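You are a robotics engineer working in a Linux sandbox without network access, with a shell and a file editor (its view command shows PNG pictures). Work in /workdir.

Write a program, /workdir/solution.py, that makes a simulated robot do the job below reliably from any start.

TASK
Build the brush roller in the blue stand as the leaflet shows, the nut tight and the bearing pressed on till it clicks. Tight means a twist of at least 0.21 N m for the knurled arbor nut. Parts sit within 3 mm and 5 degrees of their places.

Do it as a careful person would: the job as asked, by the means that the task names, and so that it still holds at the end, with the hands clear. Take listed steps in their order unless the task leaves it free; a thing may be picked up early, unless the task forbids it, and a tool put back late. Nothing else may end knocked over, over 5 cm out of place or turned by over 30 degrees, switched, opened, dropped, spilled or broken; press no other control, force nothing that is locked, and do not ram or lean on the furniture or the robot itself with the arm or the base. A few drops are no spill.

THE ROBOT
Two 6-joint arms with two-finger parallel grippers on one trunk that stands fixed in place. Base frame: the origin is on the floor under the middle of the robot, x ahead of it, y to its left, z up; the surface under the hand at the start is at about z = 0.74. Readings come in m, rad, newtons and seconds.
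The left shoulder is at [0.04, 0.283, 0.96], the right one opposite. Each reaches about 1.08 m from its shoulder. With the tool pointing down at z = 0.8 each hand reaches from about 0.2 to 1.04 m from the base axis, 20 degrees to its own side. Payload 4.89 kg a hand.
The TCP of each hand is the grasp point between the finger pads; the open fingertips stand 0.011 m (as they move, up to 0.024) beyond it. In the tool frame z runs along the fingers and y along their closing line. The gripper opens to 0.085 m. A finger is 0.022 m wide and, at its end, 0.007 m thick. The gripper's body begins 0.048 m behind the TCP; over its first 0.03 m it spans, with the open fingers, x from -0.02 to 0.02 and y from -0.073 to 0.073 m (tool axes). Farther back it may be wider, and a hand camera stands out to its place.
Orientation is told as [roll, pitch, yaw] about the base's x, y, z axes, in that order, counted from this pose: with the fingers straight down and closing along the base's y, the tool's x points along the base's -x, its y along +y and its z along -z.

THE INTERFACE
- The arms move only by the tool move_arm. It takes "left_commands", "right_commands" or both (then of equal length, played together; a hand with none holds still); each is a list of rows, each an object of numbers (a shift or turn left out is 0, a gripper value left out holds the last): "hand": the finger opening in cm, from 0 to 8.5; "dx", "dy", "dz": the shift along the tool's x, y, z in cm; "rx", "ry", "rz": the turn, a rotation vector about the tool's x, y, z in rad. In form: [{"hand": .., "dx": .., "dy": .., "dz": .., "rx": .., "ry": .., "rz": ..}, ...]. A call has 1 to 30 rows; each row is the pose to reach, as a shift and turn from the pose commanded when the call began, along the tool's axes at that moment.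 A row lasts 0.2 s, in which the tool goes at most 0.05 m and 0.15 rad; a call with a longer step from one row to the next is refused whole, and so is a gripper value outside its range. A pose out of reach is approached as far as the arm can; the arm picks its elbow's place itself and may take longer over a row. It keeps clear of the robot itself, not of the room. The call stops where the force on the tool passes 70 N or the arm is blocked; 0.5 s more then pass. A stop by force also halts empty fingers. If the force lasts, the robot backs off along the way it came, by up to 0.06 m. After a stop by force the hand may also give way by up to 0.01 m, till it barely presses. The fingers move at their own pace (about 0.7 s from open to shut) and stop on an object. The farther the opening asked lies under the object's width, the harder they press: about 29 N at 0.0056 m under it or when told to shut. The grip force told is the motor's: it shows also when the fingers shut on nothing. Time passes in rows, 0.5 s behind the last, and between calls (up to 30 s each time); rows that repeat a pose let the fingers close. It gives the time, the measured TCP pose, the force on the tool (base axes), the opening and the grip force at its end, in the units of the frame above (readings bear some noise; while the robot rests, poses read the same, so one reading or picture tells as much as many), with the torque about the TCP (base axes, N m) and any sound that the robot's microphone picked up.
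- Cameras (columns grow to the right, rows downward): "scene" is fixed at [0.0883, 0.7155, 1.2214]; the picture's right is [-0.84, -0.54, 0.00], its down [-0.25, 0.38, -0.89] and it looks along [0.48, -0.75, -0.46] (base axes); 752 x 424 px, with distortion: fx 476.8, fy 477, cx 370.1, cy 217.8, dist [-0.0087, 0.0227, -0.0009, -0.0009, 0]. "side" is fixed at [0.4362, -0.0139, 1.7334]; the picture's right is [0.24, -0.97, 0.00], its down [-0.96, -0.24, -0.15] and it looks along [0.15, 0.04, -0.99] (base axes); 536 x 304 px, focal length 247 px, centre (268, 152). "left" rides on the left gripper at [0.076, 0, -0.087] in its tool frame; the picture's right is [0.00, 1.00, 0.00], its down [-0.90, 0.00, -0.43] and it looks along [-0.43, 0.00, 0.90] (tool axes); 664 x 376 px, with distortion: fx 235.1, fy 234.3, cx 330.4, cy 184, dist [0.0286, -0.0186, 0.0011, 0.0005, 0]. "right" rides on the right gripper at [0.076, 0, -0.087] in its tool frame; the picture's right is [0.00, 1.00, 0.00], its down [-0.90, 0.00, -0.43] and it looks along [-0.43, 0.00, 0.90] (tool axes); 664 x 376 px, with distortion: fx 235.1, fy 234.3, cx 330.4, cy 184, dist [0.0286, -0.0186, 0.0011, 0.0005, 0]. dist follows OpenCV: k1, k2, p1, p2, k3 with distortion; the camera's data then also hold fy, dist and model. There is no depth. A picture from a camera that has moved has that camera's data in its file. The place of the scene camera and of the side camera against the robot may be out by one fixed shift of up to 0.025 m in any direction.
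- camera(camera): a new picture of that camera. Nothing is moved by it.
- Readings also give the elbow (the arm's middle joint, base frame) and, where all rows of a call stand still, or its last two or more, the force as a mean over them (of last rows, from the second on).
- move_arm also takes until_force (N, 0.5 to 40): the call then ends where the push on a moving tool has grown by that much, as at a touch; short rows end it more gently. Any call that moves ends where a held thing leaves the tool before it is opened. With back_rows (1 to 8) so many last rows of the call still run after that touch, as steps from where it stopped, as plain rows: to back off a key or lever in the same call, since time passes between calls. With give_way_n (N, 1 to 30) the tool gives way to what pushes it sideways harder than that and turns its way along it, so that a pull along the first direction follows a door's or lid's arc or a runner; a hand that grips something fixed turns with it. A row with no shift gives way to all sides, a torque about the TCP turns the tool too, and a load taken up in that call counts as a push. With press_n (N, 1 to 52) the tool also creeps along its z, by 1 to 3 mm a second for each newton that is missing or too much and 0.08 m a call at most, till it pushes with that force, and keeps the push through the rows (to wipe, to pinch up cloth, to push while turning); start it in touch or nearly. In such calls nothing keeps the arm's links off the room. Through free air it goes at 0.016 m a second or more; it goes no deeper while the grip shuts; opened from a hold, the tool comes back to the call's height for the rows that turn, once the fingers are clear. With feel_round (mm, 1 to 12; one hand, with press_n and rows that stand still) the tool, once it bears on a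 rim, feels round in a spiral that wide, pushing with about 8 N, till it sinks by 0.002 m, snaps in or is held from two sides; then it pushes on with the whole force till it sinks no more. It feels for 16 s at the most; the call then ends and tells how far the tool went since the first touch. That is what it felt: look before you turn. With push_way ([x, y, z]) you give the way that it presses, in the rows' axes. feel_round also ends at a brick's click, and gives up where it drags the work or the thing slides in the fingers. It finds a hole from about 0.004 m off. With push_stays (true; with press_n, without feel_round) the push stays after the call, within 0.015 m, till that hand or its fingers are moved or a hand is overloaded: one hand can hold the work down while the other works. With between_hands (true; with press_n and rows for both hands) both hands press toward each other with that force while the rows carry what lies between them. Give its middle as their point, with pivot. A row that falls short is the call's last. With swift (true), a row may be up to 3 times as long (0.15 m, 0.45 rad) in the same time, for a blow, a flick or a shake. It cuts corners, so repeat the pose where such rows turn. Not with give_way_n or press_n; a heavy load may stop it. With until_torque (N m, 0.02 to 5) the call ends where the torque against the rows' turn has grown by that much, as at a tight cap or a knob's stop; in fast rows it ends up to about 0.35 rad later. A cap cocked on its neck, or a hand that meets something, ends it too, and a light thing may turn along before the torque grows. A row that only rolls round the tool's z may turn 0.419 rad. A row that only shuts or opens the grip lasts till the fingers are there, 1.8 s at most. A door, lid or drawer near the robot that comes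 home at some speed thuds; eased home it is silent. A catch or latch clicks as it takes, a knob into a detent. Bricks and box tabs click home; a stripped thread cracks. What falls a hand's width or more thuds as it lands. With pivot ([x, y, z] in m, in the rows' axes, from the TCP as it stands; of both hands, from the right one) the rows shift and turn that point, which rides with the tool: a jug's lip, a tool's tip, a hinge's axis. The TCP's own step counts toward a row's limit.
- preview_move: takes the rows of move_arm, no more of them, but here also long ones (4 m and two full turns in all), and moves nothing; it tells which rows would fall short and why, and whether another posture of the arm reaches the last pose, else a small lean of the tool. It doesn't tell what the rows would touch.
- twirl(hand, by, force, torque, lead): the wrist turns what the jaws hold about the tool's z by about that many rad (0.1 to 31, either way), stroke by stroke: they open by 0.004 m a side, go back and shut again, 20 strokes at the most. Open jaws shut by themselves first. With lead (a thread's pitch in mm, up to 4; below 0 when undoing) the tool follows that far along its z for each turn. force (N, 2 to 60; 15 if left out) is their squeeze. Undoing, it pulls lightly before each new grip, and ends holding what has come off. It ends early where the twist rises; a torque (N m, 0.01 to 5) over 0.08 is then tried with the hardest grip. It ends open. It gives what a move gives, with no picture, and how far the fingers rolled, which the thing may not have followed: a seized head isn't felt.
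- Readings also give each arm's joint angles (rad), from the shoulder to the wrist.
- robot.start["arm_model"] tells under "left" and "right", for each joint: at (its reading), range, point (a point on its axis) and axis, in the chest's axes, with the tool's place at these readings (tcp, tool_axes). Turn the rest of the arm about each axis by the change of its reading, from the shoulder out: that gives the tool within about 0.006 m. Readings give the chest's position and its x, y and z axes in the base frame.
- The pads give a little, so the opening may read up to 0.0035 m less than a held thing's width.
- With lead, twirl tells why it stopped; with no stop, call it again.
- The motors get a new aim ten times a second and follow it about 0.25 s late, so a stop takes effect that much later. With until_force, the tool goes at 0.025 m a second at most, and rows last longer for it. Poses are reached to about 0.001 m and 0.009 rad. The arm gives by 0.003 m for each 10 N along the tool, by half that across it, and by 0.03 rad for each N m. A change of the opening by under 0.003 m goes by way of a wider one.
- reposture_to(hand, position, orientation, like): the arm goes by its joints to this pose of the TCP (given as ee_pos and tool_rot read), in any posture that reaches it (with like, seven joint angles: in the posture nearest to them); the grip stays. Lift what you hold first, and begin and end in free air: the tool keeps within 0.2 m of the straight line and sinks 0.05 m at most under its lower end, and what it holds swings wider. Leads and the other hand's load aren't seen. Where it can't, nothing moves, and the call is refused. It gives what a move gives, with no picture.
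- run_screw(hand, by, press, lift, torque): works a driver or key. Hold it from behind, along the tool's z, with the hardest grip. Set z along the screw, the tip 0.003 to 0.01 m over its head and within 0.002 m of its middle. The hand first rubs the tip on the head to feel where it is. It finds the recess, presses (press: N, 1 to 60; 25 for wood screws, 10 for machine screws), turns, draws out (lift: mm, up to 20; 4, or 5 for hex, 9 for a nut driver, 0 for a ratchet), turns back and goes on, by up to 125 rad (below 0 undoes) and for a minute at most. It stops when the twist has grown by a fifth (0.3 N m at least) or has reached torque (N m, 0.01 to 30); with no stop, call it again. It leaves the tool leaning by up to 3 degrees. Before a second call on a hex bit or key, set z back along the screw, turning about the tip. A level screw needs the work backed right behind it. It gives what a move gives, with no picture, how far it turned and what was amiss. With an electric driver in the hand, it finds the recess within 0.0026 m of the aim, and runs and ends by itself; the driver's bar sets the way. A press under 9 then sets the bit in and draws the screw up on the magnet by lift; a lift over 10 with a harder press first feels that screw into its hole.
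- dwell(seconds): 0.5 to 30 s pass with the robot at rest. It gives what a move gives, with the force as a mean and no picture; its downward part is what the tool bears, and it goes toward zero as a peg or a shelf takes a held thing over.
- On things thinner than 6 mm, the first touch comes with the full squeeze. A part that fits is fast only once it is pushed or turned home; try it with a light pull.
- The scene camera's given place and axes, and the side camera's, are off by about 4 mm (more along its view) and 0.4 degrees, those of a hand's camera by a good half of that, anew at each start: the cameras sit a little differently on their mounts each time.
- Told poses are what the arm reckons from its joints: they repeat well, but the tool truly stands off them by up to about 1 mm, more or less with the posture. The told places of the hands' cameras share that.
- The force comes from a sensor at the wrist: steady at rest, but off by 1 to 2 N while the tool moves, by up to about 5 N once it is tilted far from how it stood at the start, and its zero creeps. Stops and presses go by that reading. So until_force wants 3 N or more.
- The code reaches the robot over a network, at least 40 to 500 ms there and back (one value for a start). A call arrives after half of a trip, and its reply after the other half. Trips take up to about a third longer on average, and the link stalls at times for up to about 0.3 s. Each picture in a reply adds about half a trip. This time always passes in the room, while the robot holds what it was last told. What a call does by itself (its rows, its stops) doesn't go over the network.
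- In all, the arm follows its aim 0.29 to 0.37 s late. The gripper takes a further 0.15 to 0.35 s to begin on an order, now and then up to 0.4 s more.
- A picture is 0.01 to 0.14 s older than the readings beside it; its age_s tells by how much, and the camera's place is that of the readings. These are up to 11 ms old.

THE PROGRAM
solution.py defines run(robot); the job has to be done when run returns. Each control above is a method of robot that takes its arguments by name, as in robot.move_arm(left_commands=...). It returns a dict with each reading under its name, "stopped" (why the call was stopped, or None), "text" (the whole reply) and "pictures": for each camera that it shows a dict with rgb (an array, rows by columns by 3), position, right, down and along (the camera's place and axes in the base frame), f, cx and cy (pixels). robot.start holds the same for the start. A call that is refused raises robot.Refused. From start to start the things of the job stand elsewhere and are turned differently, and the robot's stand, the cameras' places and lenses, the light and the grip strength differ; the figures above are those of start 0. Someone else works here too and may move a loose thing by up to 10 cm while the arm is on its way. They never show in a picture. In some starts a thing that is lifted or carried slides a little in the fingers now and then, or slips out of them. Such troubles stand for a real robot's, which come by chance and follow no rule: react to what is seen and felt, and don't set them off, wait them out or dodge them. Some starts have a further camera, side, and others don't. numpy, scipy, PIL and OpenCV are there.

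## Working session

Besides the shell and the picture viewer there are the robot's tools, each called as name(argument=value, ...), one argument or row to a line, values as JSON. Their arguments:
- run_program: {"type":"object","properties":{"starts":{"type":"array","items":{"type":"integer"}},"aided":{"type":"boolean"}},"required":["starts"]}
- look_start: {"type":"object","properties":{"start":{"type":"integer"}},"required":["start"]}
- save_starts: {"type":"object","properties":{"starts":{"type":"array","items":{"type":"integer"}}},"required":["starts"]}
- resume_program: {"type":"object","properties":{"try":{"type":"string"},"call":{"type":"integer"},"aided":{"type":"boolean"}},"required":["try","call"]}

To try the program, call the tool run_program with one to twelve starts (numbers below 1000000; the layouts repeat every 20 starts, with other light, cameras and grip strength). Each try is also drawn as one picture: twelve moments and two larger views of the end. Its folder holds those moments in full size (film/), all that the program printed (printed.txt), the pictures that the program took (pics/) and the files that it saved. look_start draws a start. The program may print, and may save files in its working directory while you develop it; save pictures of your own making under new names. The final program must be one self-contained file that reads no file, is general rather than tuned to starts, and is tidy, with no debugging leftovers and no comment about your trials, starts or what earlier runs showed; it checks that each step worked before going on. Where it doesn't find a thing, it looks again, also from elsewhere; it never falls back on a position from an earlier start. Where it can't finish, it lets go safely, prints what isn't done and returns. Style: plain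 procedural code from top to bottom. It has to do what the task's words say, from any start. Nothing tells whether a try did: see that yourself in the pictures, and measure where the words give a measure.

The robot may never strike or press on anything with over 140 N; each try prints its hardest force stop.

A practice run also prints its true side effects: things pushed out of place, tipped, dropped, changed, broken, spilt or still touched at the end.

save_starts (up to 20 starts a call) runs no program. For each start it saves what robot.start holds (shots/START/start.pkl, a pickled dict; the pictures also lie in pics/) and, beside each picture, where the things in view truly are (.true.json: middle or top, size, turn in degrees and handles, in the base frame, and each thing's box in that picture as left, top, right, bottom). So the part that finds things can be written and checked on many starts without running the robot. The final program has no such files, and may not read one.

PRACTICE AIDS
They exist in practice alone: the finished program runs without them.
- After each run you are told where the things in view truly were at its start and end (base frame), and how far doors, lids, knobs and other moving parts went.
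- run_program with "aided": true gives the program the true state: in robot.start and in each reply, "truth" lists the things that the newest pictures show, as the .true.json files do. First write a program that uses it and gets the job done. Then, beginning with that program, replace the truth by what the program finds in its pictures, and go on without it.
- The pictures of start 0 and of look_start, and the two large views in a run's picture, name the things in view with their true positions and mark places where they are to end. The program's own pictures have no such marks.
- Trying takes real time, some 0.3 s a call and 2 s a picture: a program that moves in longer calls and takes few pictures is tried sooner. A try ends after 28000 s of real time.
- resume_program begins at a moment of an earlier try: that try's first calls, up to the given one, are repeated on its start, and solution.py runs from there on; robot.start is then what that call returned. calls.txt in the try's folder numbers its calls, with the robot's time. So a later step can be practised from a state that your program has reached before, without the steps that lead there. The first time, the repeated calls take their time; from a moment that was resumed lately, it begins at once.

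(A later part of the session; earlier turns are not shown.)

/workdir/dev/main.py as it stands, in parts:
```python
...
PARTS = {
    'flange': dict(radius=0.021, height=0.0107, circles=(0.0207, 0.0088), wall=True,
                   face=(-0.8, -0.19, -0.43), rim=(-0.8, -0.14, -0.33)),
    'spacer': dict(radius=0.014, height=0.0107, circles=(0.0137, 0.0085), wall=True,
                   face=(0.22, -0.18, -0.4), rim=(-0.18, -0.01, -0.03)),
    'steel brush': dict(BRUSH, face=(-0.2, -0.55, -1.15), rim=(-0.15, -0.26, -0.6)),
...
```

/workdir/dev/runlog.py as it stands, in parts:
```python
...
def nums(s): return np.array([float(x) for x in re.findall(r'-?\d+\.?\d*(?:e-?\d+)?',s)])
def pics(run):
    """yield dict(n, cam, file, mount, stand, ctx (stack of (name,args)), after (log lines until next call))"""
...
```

run_program(
  starts=[40,41,42,43,44,45,48,50],
  aided=true,
)

```text
start 40: the program ran to its end; ended at 728 s after 345 calls; force stops 0; side effects: none; picture: runs/015_start40/film.png
truly, at the start (base frame, m): arbor middle [0.67, 0.21, 0.839], turned -78.0 degrees; arbor flange middle [0.586, 0.321, 0.745], turned 176.0 degrees; steel wheel brush middle [0.459, -0.085, 0.75], turned -46.0 degrees; spacer ring middle [0.551, 0.214, 0.745], turned 32.0 degrees; brass wheel brush middle [0.736, 0.059, 0.75], turned 14.0 degrees; spacer ring middle [0.657, 0.391, 0.745], turned 173.0 degrees; nylon wheel brush middle [0.615, -0.144, 0.75], turned 34.0 degrees; arbor flange middle [0.487, 0.407, 0.745], turned -37.0 degrees; knurled arbor nut middle [0.566, -0.219, 0.747], turned -105.0 degrees; ball bearing middle [0.689, -0.024, 0.745], turned -164.0 degrees; supply carton middle [1.025, -0.46, 0.79], turned -94.0 degrees
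truly, at the end (base frame, m): arbor middle [0.6, 0.05, 0.849], turned -92.0 degrees; arbor flange middle [0.6, 0.05, 0.898], turned 155.0 degrees; steel wheel brush middle [0.6, 0.05, 0.819], turned -54.0 degrees; spacer ring middle [0.6, 0.05, 0.835], turned 35.0 degrees; brass wheel brush middle [0.6, 0.05, 0.851], turned 48.0 degrees; spacer ring middle [0.6, 0.05, 0.867], turned 157.0 degrees; nylon wheel brush middle [0.6, 0.05, 0.882], turned 24.0 degrees; arbor flange middle [0.6, 0.05, 0.803], turned -45.0 degrees; knurled arbor nut middle [0.6, 0.05, 0.911], turned -134.0 degrees; ball bearing middle [0.6, 0.05, 0.927], turned 179.0 degrees
The brush roller is built.
sim time 727.6

start 41: the program ran to its end; ended at 710 s after 361 calls; force stops 0; side effects: none; picture: runs/015_start41/film.png
truly, at the start (base frame, m): arbor middle [0.72, 0.26, 0.839], turned -78.0 degrees; arbor flange middle [0.743, 0.405, 0.745], turned -168.0 degrees; steel wheel brush middle [0.799, 0.131, 0.75], turned -57.0 degrees; spacer ring middle [0.586, 0.242, 0.745], turned -49.0 degrees; brass wheel brush middle [0.537, -0.182, 0.75], turned 35.0 degrees; spacer ring middle [0.759, 0.207, 0.745], turned 90.0 degrees; nylon wheel brush middle [0.717, -0.243, 0.75], turned 152.0 degrees; arbor flange middle [0.491, 0.193, 0.745], turned -28.0 degrees; knurled arbor nut middle [0.688, -0.082, 0.747], turned 77.0 degrees; ball bearing middle [0.617, 0.011, 0.745], turned 93.0 degrees
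truly, at the end (base frame, m): arbor middle [0.65, 0.1, 0.849], turned -92.0 degrees; arbor flange middle [0.65, 0.1, 0.898], turned -149.0 degrees; steel wheel brush middle [0.65, 0.1, 0.819], turned -61.0 degrees; spacer ring middle [0.65, 0.1, 0.835], turned -47.0 degrees; brass wheel brush middle [0.65, 0.1, 0.851], turned 25.0 degrees; spacer ring middle [0.65, 0.1, 0.867], turned 126.0 degrees; nylon wheel brush middle [0.65, 0.1, 0.882], turned 141.0 degrees; arbor flange middle [0.65, 0.1, 0.803], turned -30.0 degrees; knurled arbor nut middle [0.65, 0.1, 0.911], turned 48.0 degrees; ball bearing middle [0.65, 0.1, 0.927], turned 4.0 degrees
The brush roller is built.
sim time 710.1

start 42: the program ran to its end; ended at 671 s after 395 calls; force stops 0; side effects: none; picture: runs/015_start42/film.png
truly, at the start (base frame, m): arbor middle [0.72, 0.26, 0.839], turned -78.0 degrees; arbor flange middle [0.751, 0.037, 0.745], turned -100.0 degrees; steel wheel brush middle [0.733, -0.201, 0.75], turned 20.0 degrees; spacer ring middle [0.821, 0.497, 0.745], turned -85.0 degrees; brass wheel brush middle [0.589, -0.031, 0.75], turned 21.0 degrees; spacer ring middle [0.811, 0.177, 0.745], turned -129.0 degrees; nylon wheel brush middle [0.625, -0.251, 0.75], turned 110.0 degrees; arbor flange middle [0.501, 0.017, 0.745], turned -65.0 degrees; knurled arbor nut middle [0.763, -0.108, 0.747], turned -54.0 degrees; ball bearing middle [0.52, -0.126, 0.745], turned -136.0 degrees
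truly, at the end (base frame, m): arbor middle [0.65, 0.1, 0.849], turned -92.0 degrees; arbor flange middle [0.65, 0.1, 0.898], turned -129.0 degrees; steel wheel brush middle [0.65, 0.1, 0.819], turned 6.0 degrees; spacer ring middle [0.65, 0.1, 0.867], turned -84.0 degrees; brass wheel brush middle [0.65, 0.1, 0.851], turned 11.0 degrees; spacer ring middle [0.65, 0.1, 0.835], turned -143.0 degrees; nylon wheel brush middle [0.65, 0.1, 0.882], turned 104.0 degrees; arbor flange middle [0.65, 0.1, 0.803], turned -71.0 degrees; knurled arbor nut middle [0.65, 0.1, 0.911], turned -81.0 degrees; ball bearing middle [0.65, 0.1, 0.927], turned -137.0 degrees
The brush roller is built.
sim time 670.7

start 43: the program ran to its end; ended at 561 s after 321 calls; force stops 0; side effects: none; picture: runs/015_start43/film.png
truly, at the start (base frame, m): arbor middle [0.67, 0.21, 0.839], turned -78.0 degrees; arbor flange middle [0.451, 0.173, 0.745], turned 88.0 degrees; steel wheel brush middle [0.646, -0.219, 0.75], turned 69.0 degrees; spacer ring middle [0.559, 0.253, 0.745], turned 158.0 degrees; brass wheel brush middle [0.57, -0.116, 0.75], turned 49.0 degrees; spacer ring middle [0.847, 0.23, 0.745], turned -86.0 degrees; nylon wheel brush middle [0.531, 0.14, 0.75], turned -103.0 degrees; arbor flange middle [0.576, 0.484, 0.745], turned 55.0 degrees; knurled arbor nut middle [0.777, -0.086, 0.747], turned -66.0 degrees; ball bearing middle [0.679, -0.087, 0.745], turned 21.0 degrees
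truly, at the end (base frame, m): arbor middle [0.6, 0.05, 0.849], turned -92.0 degrees; arbor flange middle [0.6, 0.05, 0.803], turned 74.0 degrees; steel wheel brush middle [0.6, 0.05, 0.819], turned 60.0 degrees; spacer ring middle [0.6, 0.05, 0.835], turned 155.0 degrees; brass wheel brush middle [0.6, 0.05, 0.851], turned 38.0 degrees; spacer ring middle [0.6, 0.05, 0.867], turned -93.0 degrees; nylon wheel brush middle [0.6, 0.05, 0.882], turned -92.0 degrees; arbor flange middle [0.6, 0.05, 0.898], turned 37.0 degrees; knurled arbor nut middle [0.6, 0.05, 0.911], turned -104.0 degrees; ball bearing middle [0.6, 0.05, 0.927], turned 21.0 degrees
The brush roller is built.
sim time 561.0

start 44: the program ran to its end; ended at 612 s after 345 calls; force stops 0; side effects: none; picture: runs/015_start44/film.png
truly, at the start (base frame, m): arbor middle [0.72, 0.16, 0.839], turned -78.0 degrees; arbor flange middle [0.78, -0.051, 0.745], turned 32.0 degrees; steel wheel brush middle [0.658, -0.093, 0.75], turned -68.0 degrees; spacer ring middle [0.698, 0.316, 0.745], turned 164.0 degrees; brass wheel brush middle [0.528, -0.037, 0.75], turned -59.0 degrees; spacer ring middle [0.655, 0.39, 0.745], turned -105.0 degrees; nylon wheel brush middle [0.725, -0.35, 0.75], turned 140.0 degrees; arbor flange middle [0.82, 0.109, 0.745], turned -73.0 degrees; knurled arbor nut middle [0.728, -0.202, 0.747], turned -171.0 degrees; ball bearing middle [0.489, -0.239, 0.745], turned -101.0 degrees
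truly, at the end (base frame, m): arbor middle [0.65, 0.0, 0.849], turned -92.0 degrees; arbor flange middle [0.65, 0.0, 0.803], turned 25.0 degrees; steel wheel brush middle [0.65, 0.0, 0.819], turned -170.0 degrees; spacer ring middle [0.65, 0.0, 0.835], turned 148.0 degrees; brass wheel brush middle [0.65, 0.0, 0.851], turned -70.0 degrees; spacer ring middle [0.65, 0.0, 0.867], turned -121.0 degrees; nylon wheel brush middle [0.65, 0.0, 0.882], turned 121.0 degrees; arbor flange middle [0.65, 0.0, 0.898], turned -92.0 degrees; knurled arbor nut middle [0.65, 0.0, 0.911], turned 144.0 degrees; ball bearing middle [0.65, 0.0, 0.927], turned -101.0 degrees
The brush roller is built.
sim time 611.6

start 45: the program ran to its end; ended at 570 s after 298 calls; force stops 0; side effects: none; picture: runs/015_start45/film.png
truly, at the start (base frame, m): arbor middle [0.77, 0.21, 0.839], turned -78.0 degrees; arbor flange middle [0.838, 0.035, 0.745], turned 74.0 degrees; steel wheel brush middle [0.871, -0.06, 0.75], turned 133.0 degrees; spacer ring middle [0.86, 0.121, 0.745], turned -121.0 degrees; brass wheel brush middle [0.797, -0.328, 0.75], turned -32.0 degrees; spacer ring middle [0.547, 0.107, 0.745], turned -53.0 degrees; nylon wheel brush middle [0.625, -0.155, 0.75], turned -54.0 degrees; arbor flange middle [0.786, 0.328, 0.745], turned -48.0 degrees; knurled arbor nut middle [0.695, -0.077, 0.747], turned -118.0 degrees; ball bearing middle [0.787, -0.188, 0.745], turned -55.0 degrees
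truly, at the end (base frame, m): arbor middle [0.7, 0.05, 0.849], turned -92.0 degrees; arbor flange middle [0.7, 0.051, 0.803], turned 76.0 degrees; steel wheel brush middle [0.7, 0.05, 0.819], turned 130.0 degrees; spacer ring middle [0.7, 0.05, 0.867], turned -131.0 degrees; brass wheel brush middle [0.7, 0.05, 0.851], turned -42.0 degrees; spacer ring middle [0.7, 0.05, 0.835], turned -49.0 degrees; nylon wheel brush middle [0.7, 0.05, 0.882], turned -66.0 degrees; arbor flange middle [0.7, 0.05, 0.898], turned -57.0 degrees; knurled arbor nut middle [0.7, 0.05, 0.911], turned -153.0 degrees; ball bearing middle [0.7, 0.05, 0.927], turned -57.0 degrees
The brush roller is built.
sim time 570.2

start 48: the program ran to its end; ended at 101 s after 63 calls; force stops 0; side effects: none; picture: runs/015_start48/film.png
truly, at the start (base frame, m): arbor middle [0.67, 0.21, 0.839], turned -78.0 degrees; arbor flange middle [0.728, -0.027, 0.745], turned -40.0 degrees; steel wheel brush middle [0.477, -0.034, 0.75], turned 136.0 degrees; spacer ring middle [0.645, 0.42, 0.745], turned 30.0 degrees; brass wheel brush middle [0.642, -0.182, 0.75], turned -22.0 degrees; spacer ring middle [0.806, 0.061, 0.745], turned 55.0 degrees; nylon wheel brush middle [0.397, -0.178, 0.75], turned -95.0 degrees; arbor flange middle [0.519, 0.258, 0.745], turned 51.0 degrees; knurled arbor nut middle [0.727, -0.194, 0.747], turned -63.0 degrees; ball bearing middle [0.621, -0.088, 0.745], turned -69.0 degrees
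truly, at the end (base frame, m): arbor middle [0.66, 0.062, 0.831], turned -79.0 degrees; arbor flange middle [0.728, -0.027, 0.745], turned -40.0 degrees; steel wheel brush middle [0.477, -0.034, 0.75], turned 136.0 degrees; spacer ring middle [0.645, 0.42, 0.745], turned 30.0 degrees; brass wheel brush middle [0.642, -0.182, 0.75], turned -22.0 degrees; spacer ring middle [0.806, 0.061, 0.745], turned 55.0 degrees; nylon wheel brush middle [0.397, -0.178, 0.75], turned -95.0 degrees; arbor flange middle [0.519, 0.258, 0.745], turned 51.0 degrees; knurled arbor nut middle [0.727, -0.194, 0.747], turned -63.0 degrees; ball bearing middle [0.621, -0.088, 0.745], turned -69.0 degrees
Stopped: the arbor did not go into the stand. Not done: arbor, flange, steel brush, spacer, brass brush, spacer, nylon brush, flange, nut, bearing.
sim time 100.7

start 50: the program ran to its end; ended at 582 s after 330 calls; force stops 0; side effects: none; picture: runs/015_start50/film.png
truly, at the start (base frame, m): arbor middle [0.72, 0.11, 0.839], turned -78.0 degrees; arbor flange middle [0.535, 0.104, 0.745], turned 42.0 degrees; steel wheel brush middle [0.783, -0.197, 0.75], turned -136.0 degrees; spacer ring middle [0.75, 0.258, 0.745], turned 159.0 degrees; brass wheel brush middle [0.612, -0.184, 0.75], turned 96.0 degrees; spacer ring middle [0.522, 0.01, 0.745], turned 135.0 degrees; nylon wheel brush middle [0.565, -0.278, 0.75], turned -6.0 degrees; arbor flange middle [0.762, -0.027, 0.745], turned -159.0 degrees; knurled arbor nut middle [0.649, -0.261, 0.747], turned -92.0 degrees; ball bearing middle [0.703, -0.37, 0.745], turned 19.0 degrees
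truly, at the end (base frame, m): arbor middle [0.65, -0.05, 0.849], turned -92.0 degrees; arbor flange middle [0.65, -0.05, 0.803], turned 42.0 degrees; steel wheel brush middle [0.65, -0.05, 0.819], turned -146.0 degrees; spacer ring middle [0.65, -0.05, 0.867], turned 151.0 degrees; brass wheel brush middle [0.65, -0.049, 0.851], turned 86.0 degrees; spacer ring middle [0.65, -0.049, 0.835], turned 127.0 degrees; nylon wheel brush middle [0.65, -0.05, 0.882], turned -25.0 degrees; arbor flange middle [0.65, -0.05, 0.898], turned -134.0 degrees; knurled arbor nut middle [0.65, -0.05, 0.911], turned -134.0 degrees; ball bearing middle [0.65, -0.05, 0.927], turned 21.0 degrees
The brush roller is built.
sim time 582.4
```

```bash
cd /workdir; sed -n '66,200p' runs/015_start48/log.txt | cut -c1-330; grep -c . runs/015_*/log.txt; grep -h "heard" runs/015_*/log.txt | grep -o "heard.*" | sort | uniq -c
```

```text
  59.5    take_in () -> (spacer[806.3  61.  750.7]0.1 flange[727.7 -26.  750.7]1.3 nut[ 726.3 -193.3  754. ]3.0)
  59.5    take_in () -> (spacer[644.3 421.7 750.7]0.3 steel brush[476.7 -33.3 761. ]0.9 flange[519.  258.7 750.7]1.0 nylon brush[ 397. -176.  761.]1.3 bearing[620. -87. 750.]2.2)
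  59.5    take_in () -> (spacer[805.7  62.  750.7]0.2 flange[727.7 -26.  750.7]2.4)
  59.5  set_arbor ()
  59.5    grip_arbor (left)
  59.5      confirm_arbor ([669.3 211.3 748. ])
  66.6        #39 move_ l [600.2  50.5 985. ] [   0.     0.1 -148.4] F [-0.6 -0.9  0.6] Tz 0.0 w 85.3 0.1  
  68.8        #40 move_ l [600.5  50.  984.9] [0.1 0.  0.1] F [-0.4 -0.2  0.3] Tz 0.0 w 85.3 0.1  
  70.6        #41 move_ l [669.1 211.8 985.2] [-0.1  0.  -0.1] F [-0.5 -0.8  1. ] Tz -0.01 w 85.3 0.0  
  70.6        #42 PIC left
  70.6        fit (arbor [669.3 211.3 748. ]) -> ([670.  210.7 748. ] R[0. 0. 0.] 3.152)
  70.6      confirm_arbor -> [670.  210.7 748. ]
  72.3      #43 move_ l [669.1 211.5 985.1] [-0.1  0.  -0.1] F [-0.2 -0.9  0.2] Tz 0.0 w 45.3 0.1  
  73.5      #44 move_ l [670.  210.7 964.8] [-0.1  0.  -0.2] F [-0.5 -0.7  0.5] Tz 0.0 w 45.3 0.0  
  77.3      #45 move_ l [670.3 210.2 894.6] [-0.1  0.  -0.1] F [0.3 0.1 1.1] Tz 0.01 w 45.3 0.0 {'until_force': 6} 
  77.3      #46 PIC left
  77.3      fit (arbor [670.  210.7 748. ]) -> ([670.7 210.6 748. ] R[0. 0. 0.] 3.839)
  78.9      #47 move_ l [671.  210.8 894.8] [-0.1  0.  -0.1] F [0.1 0.3 0.7] Tz 0.01 w 45.3 0.0  
  80.7      #48 move_ l [671.  210.7 894.8] [-0.1  0.  -0.1] F [ 0.1 -0.6  0.8] Tz 0.01 w 15.5 27.8  
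  82.9      #49 move_ l [670.8 210.9 965. ] [-0.1  0.  -0.1] F [ 0.2 -1.3 -2.2] Tz 0.0 w 15.5 27.8  
  82.9    grip_arbor -> ([  0.3   0.1 146.8] R[-179.9    0.   179.9])
  84.1    #50 move_ l [670.9 210.9 961.9] [-0.1  0.  -0.1] F [ 0.3 -0.8 -0.7] Tz 0.0 w 15.5 28.1  
  86.7    #51 move_ l [660.8  50.5 962.4] [-0.1  0.  -0.1] F [-0.5 -0.1  0.6] Tz 0.0 w 0.0 22.1  
  86.7    put_back (left)
  88.3      #52 move_ l [660.7  50.5 962.4] [-0.1  0.  -0.1] F [-0.5 -0.4  0. ] Tz 0.01 w 30.1 0.1  
  89.3      #53 move_ l [660.7  50.8 985.1] [-0.1  0.  -0.1] F [0.3 0.  0.8] Tz 0.0 w 30.1 0.0  
  89.3    grip_arbor (left)
  89.3      confirm_arbor ([670.7 210.6 748. ])
  91.1        #54 move_ l [670.3 210.5 985. ] [-0.2  0.   0.2] F [0.4 0.4 0.6] Tz 0.0 w 85.3 0.0  
  91.1        #55 PIC left
  91.1             TRUTH arbor [0.66, 0.062, 0.831] yaw -79.0 tilt 0 [0.74, 0.922]
  91.1        fit (arbor [670.7 210.6 748. ]) -> ([653.7 216.2 748. ] R[0. 0. 0.] 2.082)
  91.1    put_back (left)
  92.6      #56 move_ l [670.2 210.3 984.9] [-0.1  0.   0.2] F [0.1 0.2 0.5] Tz 0.0 w 85.3 0.1  
  92.6    grip_arbor (left)
  92.6      confirm_arbor ([670.7 210.6 748. ])
  93.8        #57 move_ l [670.2 210.3 984.9] [-0.1  0.   0.2] F [0.4 0.  0.3] Tz -0.01 w 85.3 0.1  
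  93.8        #58 PIC left
  93.8        fit (arbor [670.7 210.6 748. ]) -> ([653.7 216.6 748. ] R[0. 0. 0.] 2.134)
  93.8    put_back (left)
  95.4      #59 move_ l [670.2 210.3 984.9] [-0.1  0.   0.2] F [0.5 0.2 0.4] Tz -0.01 w 85.3 0.0  
  95.4    grip_arbor (left)
  95.4      confirm_arbor ([670.7 210.6 748. ])
  96.6        #60 move_ l [671.2 210.4 984.8] [-0.1  0.   0.2] F [0.5 0.1 0.8] Tz 0.01 w 85.3 0.2  
  96.6        #61 PIC left
  96.6        fit (arbor [670.7 210.6 748. ]) -> ([653.7 215.6 748. ] R[0. 0. 0.] 2.212)
  96.6    put_back (left)
  98.1      #62 move_ l [671.1 210.4 984.8] [-0.1  0.   0.2] F [0.9 0.5 0.3] Tz 0.0 w 85.3 0.1  
 100.7  #63 move_ l [ 450.7  450.3 1060.1] [ 0.1 -0.1 -0.3] F [-0.1 -1.2  1.1] Tz 0.0 w 85.3 0.1  
runs/015_start40/log.txt:694
runs/015_start41/log.txt:693
runs/015_start42/log.txt:758
runs/015_start43/log.txt:626
runs/015_start44/log.txt:657
runs/015_start45/log.txt:605
runs/015_start48/log.txt:114
runs/015_start50/log.txt:645
      1 heard: snap | stopped in row 14 (left hand): the force on the tool changed by as much as was asked; the commanded pose now lies on the row's line, as far along as the tool got
      2 heard: snap | stopped in row 14 (right hand): the force on the tool changed by as much as was asked; the commanded pose now lies on the row's line, as far along as the tool got
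      3 heard: snap | stopped in row 15 (right hand): the force on the tool changed by as much as was asked; the commanded pose now lies on the row's line, as far along as the tool got
      1 heard: snap | stopped in row 4 (right hand): it sank and bears again, or is held from two sides; the commanded pose is now the measured one
      2 heard: thud | stopped in row 7 (left hand): the held thing left the tool; the commanded pose is now the measured one
      1 heard: thud | stopped in row 8 (left hand): the held thing left the tool; the commanded pose is now the measured one
```

View /workdir/runs/015_start48/film.png

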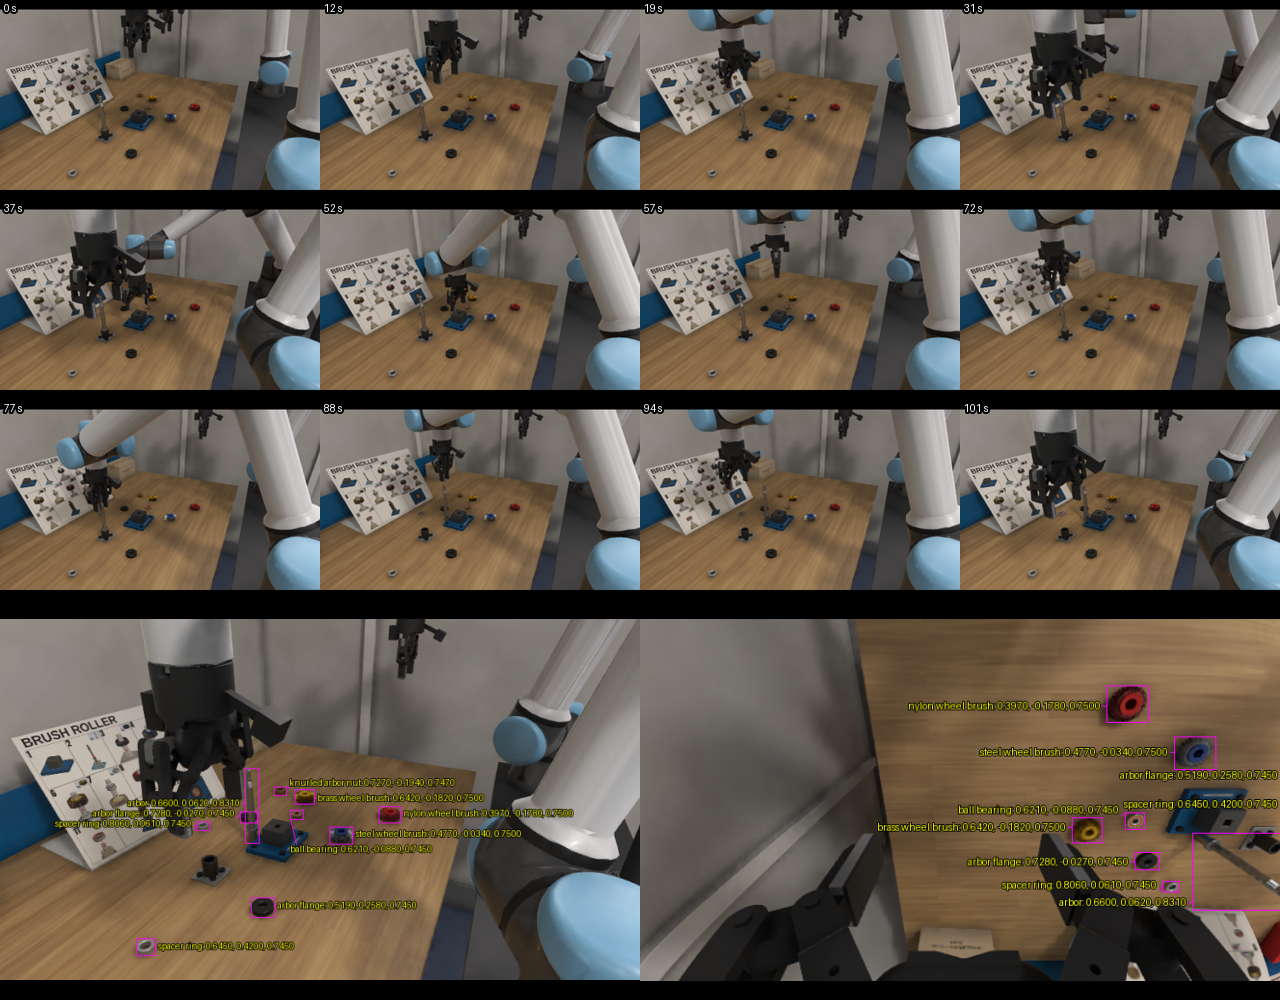

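```bash
cd /workdir && for r in runs/015_*; do echo == $r; grep -n -B7 -A14 "thud" $r/log.txt | grep -v "fit (\|PIC" | cut -c1-250; done
```

```text
== runs/015_start40
120- 127.7        unlikeness (flange [585.9 321.  750.7]) -> 0.2052
121- 131.1        #70 move_ l [585.4 320.8 764.1] [ 0.1  0.  -1.4] F [0.1 0.4 0.1] Tz 0.01 w 56.0 0.1 {'until_force': 7} 
124- 131.1        unlikeness (flange [586.1 320.8 750.7]) -> 1.079
125- 134.4        #72 move_ l [585.4 320.8 764.3] [ 0.1  0.  -1.4] F [0.1 0.4 0.6] Tz -0.01 w 42.0 38.3  
126: 137.4        #73 move_ l [585.3 321.2 985.1] [-0.2  0.1 -1.4] F [-0.2 -0.2 -0.5] Tz -0.01 w 0.0 27.2  heard: thud | stopped in row 7 (left hand): the held thing left the tool; the commanded pose is now the measured one
127- 137.4      grip_part -> True
128- 137.4    fetch -> left
129- 137.4    thread_on (left flange 0.798)
130- 137.4      line_up (left flange)
131- 140.1        #74 move_ l [645.6  49.4 989.8] [0.1 0.1 0.1] F [ 0.4 -0.2  0.1] Tz 0.02 w 0.0 27.1  
132- 140.1      put_back (left)
133- 142.3        #75 move_ l [645.8  50.1 990.1] [0.  0.  0.2] F [-0.1 -0.2  0.1] Tz 0.02 w 56.0 0.1  
134- 142.3    thread_on -> False
135- 142.3    shows_on_arbor (left flange 0.798)
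136- 143.9      #76 move_ l [569.7  49.9 984.7] [0.  0.  0.2] F [0.4 0.5 0.1] Tz -0.01 w 84.8 0.0  
138- 143.9           TRUTH arbor flange [0.586, 0.322, 0.745] yaw 160.0 tilt 0 [0.74, 0.751]
--
290- 273.2        unlikeness (brass brush [735.4  58.9 761. ]) -> 0.8343
291- 276.8        #140 move_ l [735.   59.3 762.3] [ -0.1   0.  -41.2] F [-0.1  0.3  0.7] Tz 0.0 w 69.2 0.0 {'until_force': 7} 
294- 276.8        unlikeness (brass brush [735.4  58.9 761. ]) -> 1.279
295- 279.8        #142 move_ l [735.   59.3 762.4] [ -0.1   0.  -41.2] F [0.1 0.3 0.6] Tz 0.01 w 54.0 38.2  
296: 283.1        #143 move_ l [735.1  58.7 985.1] [ -0.1   0.  -41.2] F [-0.3  0.5 -0.5] Tz 0.0 w 0.0 29.5  heard: thud | stopped in row 7 (left hand): the held thing left the tool; the commanded pose is now the measured one
297- 283.1      grip_part -> True
298- 283.1    fetch -> left
299- 283.1    thread_on (left brass brush 0.8404)
300- 283.1      line_up (left brass brush)
301- 284.5        #144 move_ l [735.1  58.6 985. ] [-0.1  0.  -0.2] F [ 0.1 -0.9  0.1] Tz -0.01 w 0.0 29.1  
302- 286.2        #145 move_ l [645.5  50.6 990.1] [-0.1 -0.1 -0.1] F [ 0.9 -0.3  0. ] Tz 0.02 w 0.0 29.2  
303- 286.2      put_back (left)
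304- 288.4        #146 move_ l [644.9  49.9 989.8] [-0.1  0.  -0.1] F [ 0.4 -0.2  0.3] Tz 0.0 w 68.9 0.1  
305- 288.4    thread_on -> False
306- 288.4    shows_on_arbor (left brass brush 0.8404)
307- 290.1      #147 move_ l [570.2  50.3 984.8] [-0.1 -0.1 -0.1] F [ 0.4 -0.3  0.3] Tz 0.01 w 84.8 0.1  
309- 290.1           TRUTH brass wheel brush [0.735, 0.059, 0.75] yaw 15.0 tilt 0 [0.74, 0.761]
== runs/015_start41
402- 357.0        unlikeness (flange [741.7 404.9 750.7]) -> 4.196
403- 359.1        #186 move_ l [741.3 405.5 764.9] [-0.1  0.  -1.1] F [0.1 1.  0.1] Tz 0.02 w 40.7 24.6  
404- 361.5        #187 move_ l [741.4 405.4 984.8] [-0.2  0.  -1. ] F [-0.2  0.7 -1.2] Tz 0.01 w 40.7 25.0  
405- 361.5      grip_part -> True
406- 361.5    fetch -> left
407- 361.5    thread_on (left flange 0.8931)
408- 361.5      line_up (left flange)
409: 363.9        #188 move_ l [697.3 119.5 989.3] [ 0.3  0.1 -0.1] F [0.6 0.5 0.1] Tz 0.01 w 0.0 17.4  heard: thud | stopped in row 8 (left hand): the held thing left the tool; the commanded pose is now the measured one
410- 363.9      put_back (left)
411- 365.8        #189 move_ l [697.4 121.1 989.3] [ 0.3  0.  -0.1] F [-0.1  0.3 -0.4] Tz -0.01 w 55.9 0.0  
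412- 365.8    thread_on -> False
413- 365.8    shows_on_arbor (left flange 0.8931)
414- 367.4      #190 move_ l [619.4 101.8 984.7] [ 0.4  0.  -0.1] F [-0.1  0.7  0.6] Tz 0.02 w 85.1 0.0  
416- 367.4           TRUTH arbor flange [0.714, 0.31, 0.748] yaw 160.0 tilt 7 [0.739, 0.757]
419- 367.4    shows_on_arbor -> False
420- 367.4    fetch (flange)
421- 367.4      survey (((0.5 -0.22 1.06 0) (0.74 -0.2 1.06 0.2) (0.5 0.28 1.06 0) (0.74 0.28 1.06 0.2)))
422- 370.7        #192 move_ l [ 450.9  451.2 1059.4] [ 0.1 -0.2 -0.2] F [-0.1  0.5 -0.2] Tz -0.01 w 85.1 0.0  
423- 373.0        #193 move_ r [ 499.5 -220.4 1058.7] [-0.2  0.2  0.1] F [-0.6 -0.1  0.5] Tz 0.02 w 85.1 0.1  
== runs/015_start42
== runs/015_start43
== runs/015_start44
== runs/015_start45
== runs/015_start48
== runs/015_start50
```

```bash
cd /workdir && cat > dev/t_hand.py <<'EOF'
import sys; sys.path.insert(0,'/workdir/dev')
from runlog import *
np.set_printoptions(precision=1,suppress=True,linewidth=200)
NAME={'flange':'arbor flange','steel brush':'steel wheel','brass brush':'brass wheel','nylon brush':'nylon wheel','spacer':'spacer ring','nut':'knurled','bearing':'ball b'}
for run in sys.argv[1:]:
    for p in pics(run):
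        if p['ctx'][-1].startswith('line_up'):
            f=[a for a in p['after'] if a.startswith('fit (') and 'tip' not in a]
            kind=re.match(r'fit \(([a-z ]+) \[',f[0])[1]
            T=[a for a in p['after'] if a.startswith('TRUTH '+NAME[kind]) and nums(a)[2]>0.93]
            n0=nums(f[0]); n1=nums(f[1])
            t=nums(T[0]) if T else np.zeros(7)
            tt=np.array([t[0]*1000,t[1]*1000,t[2]*1000+M.PARTS[kind]['height']*500])
            print(run[-7:],f'{kind:12s} true-exp {tt-n0[:3]} tilt {t[4]:3.0f} | steady-true {n0[3:6]-tt} {n0[9]:.2f} | loose-true {n1[3:6]-tt} pitch {n1[7]:5.1f} {n1[9]:.2f}  ratio {n1[9]/n0[9]:.2f}')
EOF
python3 dev/t_hand.py $(ls runs | grep 015)
```

```text
start40 flange       true-exp [ 0.5 -0.4  0.1] tilt   0 | steady-true [-0.2  0.5 -0.1] 4.76 | loose-true [-0.5  0.4  0.1] pitch  -1.7 4.86  ratio 1.02
start40 steel brush  true-exp [ 1.1 -0.2  0.5] tilt   0 | steady-true [-1.2  0.3 -0.5] 4.16 | loose-true [-1.   0.3 -0.5] pitch  -2.0 4.21  ratio 1.01
start40 spacer       true-exp [ 1.5  0.5 -0.1] tilt   0 | steady-true [-1.2 -0.4  0.1] 4.25 | loose-true [ 0.3 -0.4 -2. ] pitch  -3.1 4.39  ratio 1.03
start40 brass brush  true-exp [ 0.5 -0.1  0. ] tilt   1 | steady-true [-0.8  0.2  0. ] 5.64 | loose-true [-1.9  0.1  1.6] pitch  -1.9 6.05  ratio 1.07
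start40 spacer       true-exp [ 0.3  0.1 -0.2] tilt   0 | steady-true [-0.5 -0.1  0.2] 4.00 | loose-true [ 1.9 -0.1 -3. ] pitch  -4.7 4.16  ratio 1.04
start40 nylon brush  true-exp [ 1.   0.4 -4.5] tilt   1 | steady-true [-2.7  0.1  4.5] 3.74 | loose-true [-0.9 -0.3 -0.5] pitch  -2.5 4.64  ratio 1.24
start40 flange       true-exp [1.  0.1 0.5] tilt   0 | steady-true [-0.5 -0.1 -0.5] 4.96 | loose-true [-0.9  0.  -0.4] pitch  -2.3 5.10  ratio 1.03
start40 nut          true-exp [ 0.5 -0.4  0.2] tilt   0 | steady-true [ 0.   0.6 -0.2] 4.55 | loose-true [ 0.9  0.7 -1.5] pitch  -2.5 4.66  ratio 1.03
start40 bearing      true-exp [-0.3  0.5  0.2] tilt   0 | steady-true [-0.3  0.1 -0.2] 4.91 | loose-true [-0.1  0.  -0.4] pitch  -4.1 5.10  ratio 1.04
start41 flange       true-exp [0.4 0.2 0.5] tilt   0 | steady-true [-0.1 -0.2 -0.5] 4.32 | loose-true [-0.9 -0.4  1.6] pitch   1.0 4.50  ratio 1.04
start41 steel brush  true-exp [1.1 0.6 0.8] tilt   1 | steady-true [-0.8 -0.5 -0.8] 3.93 | loose-true [-0.1 -0.5 -1.5] pitch  -2.1 3.98  ratio 1.01
start41 spacer       true-exp [ 0.8  0.3 -0.2] tilt   0 | steady-true [-0.9 -0.3  0.2] 3.69 | loose-true [ 0.7 -0.2 -2.1] pitch  -2.8 3.80  ratio 1.03
start41 brass brush  true-exp [0.9 0.4 0. ] tilt   0 | steady-true [-0.4 -0.5  0. ] 4.88 | loose-true [-2.7 -0.4  2.9] pitch  -0.9 5.26  ratio 1.08
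start41 spacer       true-exp [ 1.6 -0.1  0.5] tilt   0 | steady-true [-1.1 -0.2 -0.5] 3.71 | loose-true [-0.6 -0.2 -1.1] pitch  -3.8 3.87  ratio 1.04
start41 nylon brush  true-exp [0.8 0.1 0.2] tilt   0 | steady-true [-1.3 -0.1 -0.2] 3.81 | loose-true [-2.5  0.   1.5] pitch  -1.4 3.96  ratio 1.04
start41 flange       true-exp [0.1 0.4 3.1] tilt   7 | steady-true [-0.3  0.  -3.1] 3.54 | loose-true [-2.7 -0.3  1.1] pitch  -6.4 4.82  ratio 1.36
start41 nut          true-exp [0.7 0.5 0.5] tilt   0 | steady-true [-0.4  0.2 -0.5] 3.81 | loose-true [ 0.4  0.2 -1.7] pitch  -2.7 3.90  ratio 1.02
start41 bearing      true-exp [ 0.4  0.5 -0.2] tilt   0 | steady-true [ 0.  -0.6  0.2] 4.50 | loose-true [-0.8 -0.5  0.5] pitch  -3.4 4.72  ratio 1.05
start42 flange       true-exp [0.1 0.2 0.6] tilt   0 | steady-true [ 0.4 -0.1 -0.6] 4.22 | loose-true [-0.3 -0.1  0. ] pitch  -1.5 4.34  ratio 1.03
start42 steel brush  true-exp [ 1.6  0.2 -0.6] tilt   1 | steady-true [-1.5 -0.3  0.6] 3.98 | loose-true [-1.1 -0.3  0.2] pitch  -2.2 4.01  ratio 1.01
start42 spacer       true-exp [1.3 0.5 0.2] tilt   0 | steady-true [-1.  -0.2 -0.2] 3.72 | loose-true [ 0.3 -0.2 -2.2] pitch  -3.9 3.82  ratio 1.03
start42 brass brush  true-exp [ 0.7 -0.1 -0.2] tilt   0 | steady-true [-1.3  0.4  0.2] 4.88 | loose-true [-2.5  0.4  1.8] pitch  -1.1 5.15  ratio 1.05
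start42 spacer       true-exp [ 1.5  0.  -0.5] tilt   0 | steady-true [-1.5  0.6  0.5] 3.65 | loose-true [ 0.1  0.4 -2.1] pitch  -4.1 3.75  ratio 1.02
start42 nylon brush  true-exp [ 1.3 -0.3  0.3] tilt   1 | steady-true [-1.5  0.1 -0.3] 4.20 | loose-true [-1.9  0.2  0.4] pitch  -1.6 4.33  ratio 1.03
start42 flange       true-exp [0.7 0.4 0.2] tilt   0 | steady-true [-0.6 -0.5 -0.2] 4.48 | loose-true [-0.7 -0.5 -0.2] pitch  -0.9 4.53  ratio 1.01
start42 nut          true-exp [1.4 0.5 0. ] tilt   0 | steady-true [-0.7  0.   0. ] 4.11 | loose-true [ 0.2 -0.3 -1.3] pitch  -2.2 4.16  ratio 1.01
start42 bearing      true-exp [0.2 0.7 0.9] tilt   0 | steady-true [-0.4 -0.3 -0.9] 4.29 | loose-true [-1.1 -0.3  0.1] pitch  -1.5 4.41  ratio 1.03
start43 flange       true-exp [ 0.4 -0.8  0.1] tilt   0 | steady-true [-0.2  0.6 -0.1] 4.23 | loose-true [-0.2  0.6 -0.2] pitch  -1.3 4.26  ratio 1.01
start43 steel brush  true-exp [ 0.5  0.8 -0.2] tilt   0 | steady-true [-0.3 -0.5  0.2] 3.70 | loose-true [-0.5 -0.6  0.4] pitch  -1.0 3.73  ratio 1.01
start43 spacer       true-exp [ 1.1 -0.2  0.1] tilt   0 | steady-true [-1.5  0.3 -0.1] 3.76 | loose-true [ 0.8  0.2 -3.5] pitch  -4.6 3.86  ratio 1.03
start43 brass brush  true-exp [0.1 1.3 0.2] tilt   1 | steady-true [-0.5 -1.  -0.2] 5.01 | loose-true [-1.4 -1.   1.1] pitch  -1.6 5.30  ratio 1.06
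start43 spacer       true-exp [-644.6  -49.9 -969.6] tilt   0 | steady-true [644.4  49.8 969.6] 3.73 | loose-true [645.6  49.8 967.9] pitch  -4.4 3.85  ratio 1.03
start43 nylon brush  true-exp [ 0.7 -0.2  0.5] tilt   0 | steady-true [-1.2  0.4 -0.5] 3.97 | loose-true [-1.8  0.4  0.5] pitch  -1.1 4.08  ratio 1.03
start43 flange       true-exp [ 0.7 -0.1  0.1] tilt   0 | steady-true [-0.4 -0.1 -0.1] 4.30 | loose-true [-0.6  0.   0.1] pitch  -1.4 4.37  ratio 1.02
start43 nut          true-exp [0.4 0.4 0. ] tilt   0 | steady-true [-0.2  0.   0. ] 4.40 | loose-true [ 1.7 -0.1 -2.7] pitch  -2.7 4.51  ratio 1.03
start43 bearing      true-exp [-0.2  0.4  0.3] tilt   1 | steady-true [ 0.4 -0.2 -0.3] 4.50 | loose-true [ 0.6 -0.2 -0.6] pitch  -3.6 4.65  ratio 1.03
start44 flange       true-exp [ 1.1 -0.6 -0.1] tilt   0 | steady-true [-1.   0.5  0.1] 4.81 | loose-true [-0.7  0.6 -0.2] pitch  -1.9 4.87  ratio 1.01
start44 steel brush  true-exp [ 1.1 -1.   0.7] tilt   1 | steady-true [-0.5  1.2 -0.7] 4.03 | loose-true [-1.1  1.2  0.3] pitch  -1.3 4.15  ratio 1.03
start44 spacer       true-exp [0.6 0.4 0.4] tilt   0 | steady-true [-0.2 -0.2 -0.4] 4.37 | loose-true [ 1.2 -0.2 -2.5] pitch  -3.7 4.56  ratio 1.04
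start44 brass brush  true-exp [ 0.5 -1.2 -0.1] tilt   0 | steady-true [-1.   1.   0.1] 5.22 | loose-true [-2.3  1.   1.9] pitch  -1.6 5.51  ratio 1.06
start44 spacer       true-exp [ 0.4  0.2 -0.2] tilt   1 | steady-true [-0.4 -0.1  0.2] 4.38 | loose-true [ 1.4 -0.1 -2.6] pitch  -4.2 4.55  ratio 1.04
start44 nylon brush  true-exp [ 0.8 -1.4  0.4] tilt   1 | steady-true [-0.7  1.  -0.4] 4.28 | loose-true [-0.8  1.1 -0.1] pitch  -2.4 4.42  ratio 1.03
start44 flange       true-exp [-0.9  0.2 -0. ] tilt   0 | steady-true [ 0.9 -0.4  0. ] 4.69 | loose-true [-0.1 -0.4  2. ] pitch   0.9 4.85  ratio 1.04
start44 nut          true-exp [ 0.4 -1.6  0.1] tilt   0 | steady-true [-0.4  1.2 -0.1] 4.76 | loose-true [-0.2  1.2 -0.4] pitch  -1.5 4.84  ratio 1.02
start44 bearing      true-exp [-0.3 -0.6  0.1] tilt   0 | steady-true [ 0.1  0.7 -0.1] 4.87 | loose-true [-0.3  0.6  0.5] pitch  -3.8 5.15  ratio 1.06
start45 flange       true-exp [ 0.3 -0.5 -0.1] tilt   0 | steady-true [-0.2  1.1  0.1] 4.34 | loose-true [-0.4  1.2  0.2] pitch  -1.8 4.47  ratio 1.03
start45 steel brush  true-exp [ 1.  -0.2  0.2] tilt   0 | steady-true [-0.4  0.4 -0.2] 3.92 | loose-true [-1.2  0.4  1. ] pitch  -1.8 4.05  ratio 1.03
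start45 spacer       true-exp [ 0.7 -0.5 -0.2] tilt   1 | steady-true [-0.5  1.2  0.2] 4.06 | loose-true [ 0.5  1.1 -1.4] pitch  -4.4 4.27  ratio 1.05
start45 brass brush  true-exp [ 1.4 -0.7 -0.1] tilt   0 | steady-true [-1.2  0.8  0.1] 5.04 | loose-true [-2.9  0.9  2.4] pitch  -0.8 5.33  ratio 1.06
start45 spacer       true-exp [ 0.7 -0.5 -0.8] tilt   0 | steady-true [-1.3  1.   0.8] 3.90 | loose-true [ 0.2  1.  -1.1] pitch  -3.9 4.05  ratio 1.04
start45 nylon brush  true-exp [ 1.3 -0.1  0.2] tilt   0 | steady-true [-1.1  0.4 -0.2] 4.42 | loose-true [-1.2  0.5  0.1] pitch  -2.5 4.54  ratio 1.03
start45 flange       true-exp [0.3 0.2 0.1] tilt   0 | steady-true [-0.1  0.4 -0.1] 4.59 | loose-true [-0.1  0.4 -0.1] pitch  -1.4 4.72  ratio 1.03
start45 nut          true-exp [0.7 0.2 0.6] tilt   0 | steady-true [-0.3 -0.1 -0.6] 4.69 | loose-true [ 0.2 -0.1 -1.3] pitch  -2.3 4.77  ratio 1.02
start45 bearing      true-exp [ 0.4 -0.3 -0.3] tilt   0 | steady-true [-0.3  0.5  0.3] 4.66 | loose-true [-0.2  0.6  0.1] pitch  -3.6 4.79  ratio 1.03
start50 flange       true-exp [-0.4 -0.5 -0. ] tilt   0 | steady-true [1.1 0.7 0. ] 4.16 | loose-true [ 1.   0.7 -0.2] pitch  -1.8 4.20  ratio 1.01
start50 steel brush  true-exp [ 0.4 -0.4 -0.1] tilt   1 | steady-true [-0.6  0.3  0.1] 4.18 | loose-true [-0.6  0.3  0.2] pitch  -1.7 4.24  ratio 1.01
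start50 spacer       true-exp [-0.7 -0.1  0.6] tilt   0 | steady-true [ 0.9  0.3 -0.6] 3.92 | loose-true [ 3.2  0.3 -3.9] pitch  -5.7 4.06  ratio 1.04
start50 brass brush  true-exp [-0.1 -0.8 -0.5] tilt   1 | steady-true [-0.5  0.8  0.5] 5.33 | loose-true [-0.9  0.8  1.2] pitch  -2.5 5.56  ratio 1.04
start50 spacer       true-exp [ 0.1  0.2 -0. ] tilt   0 | steady-true [0.5 0.4 0. ] 3.56 | loose-true [ 1.8  0.4 -1.9] pitch  -3.8 3.69  ratio 1.04
start50 nylon brush  true-exp [ 1.3  0.  -0.5] tilt   1 | steady-true [-0.7 -0.3  0.5] 4.46 | loose-true [-1.5 -0.2  1.7] pitch  -1.3 4.57  ratio 1.03
start50 flange       true-exp [ 0.2 -0.7 -0.2] tilt   0 | steady-true [0.2 0.7 0.2] 4.78 | loose-true [-1.   0.7  2.5] pitch   1.5 4.96  ratio 1.04
start50 nut          true-exp [ 1.4 -0.7  0.2] tilt   0 | steady-true [-0.7  0.6 -0.2] 4.62 | loose-true [ 0.1  0.6 -1.3] pitch  -1.5 4.72  ratio 1.02
start50 bearing      true-exp [ 1.  -0.1  0.4] tilt   0 | steady-true [-0.9 -0.2 -0.4] 4.76 | loose-true [-2.8  0.1  2.3] pitch  -0.2 4.94  ratio 1.04
```

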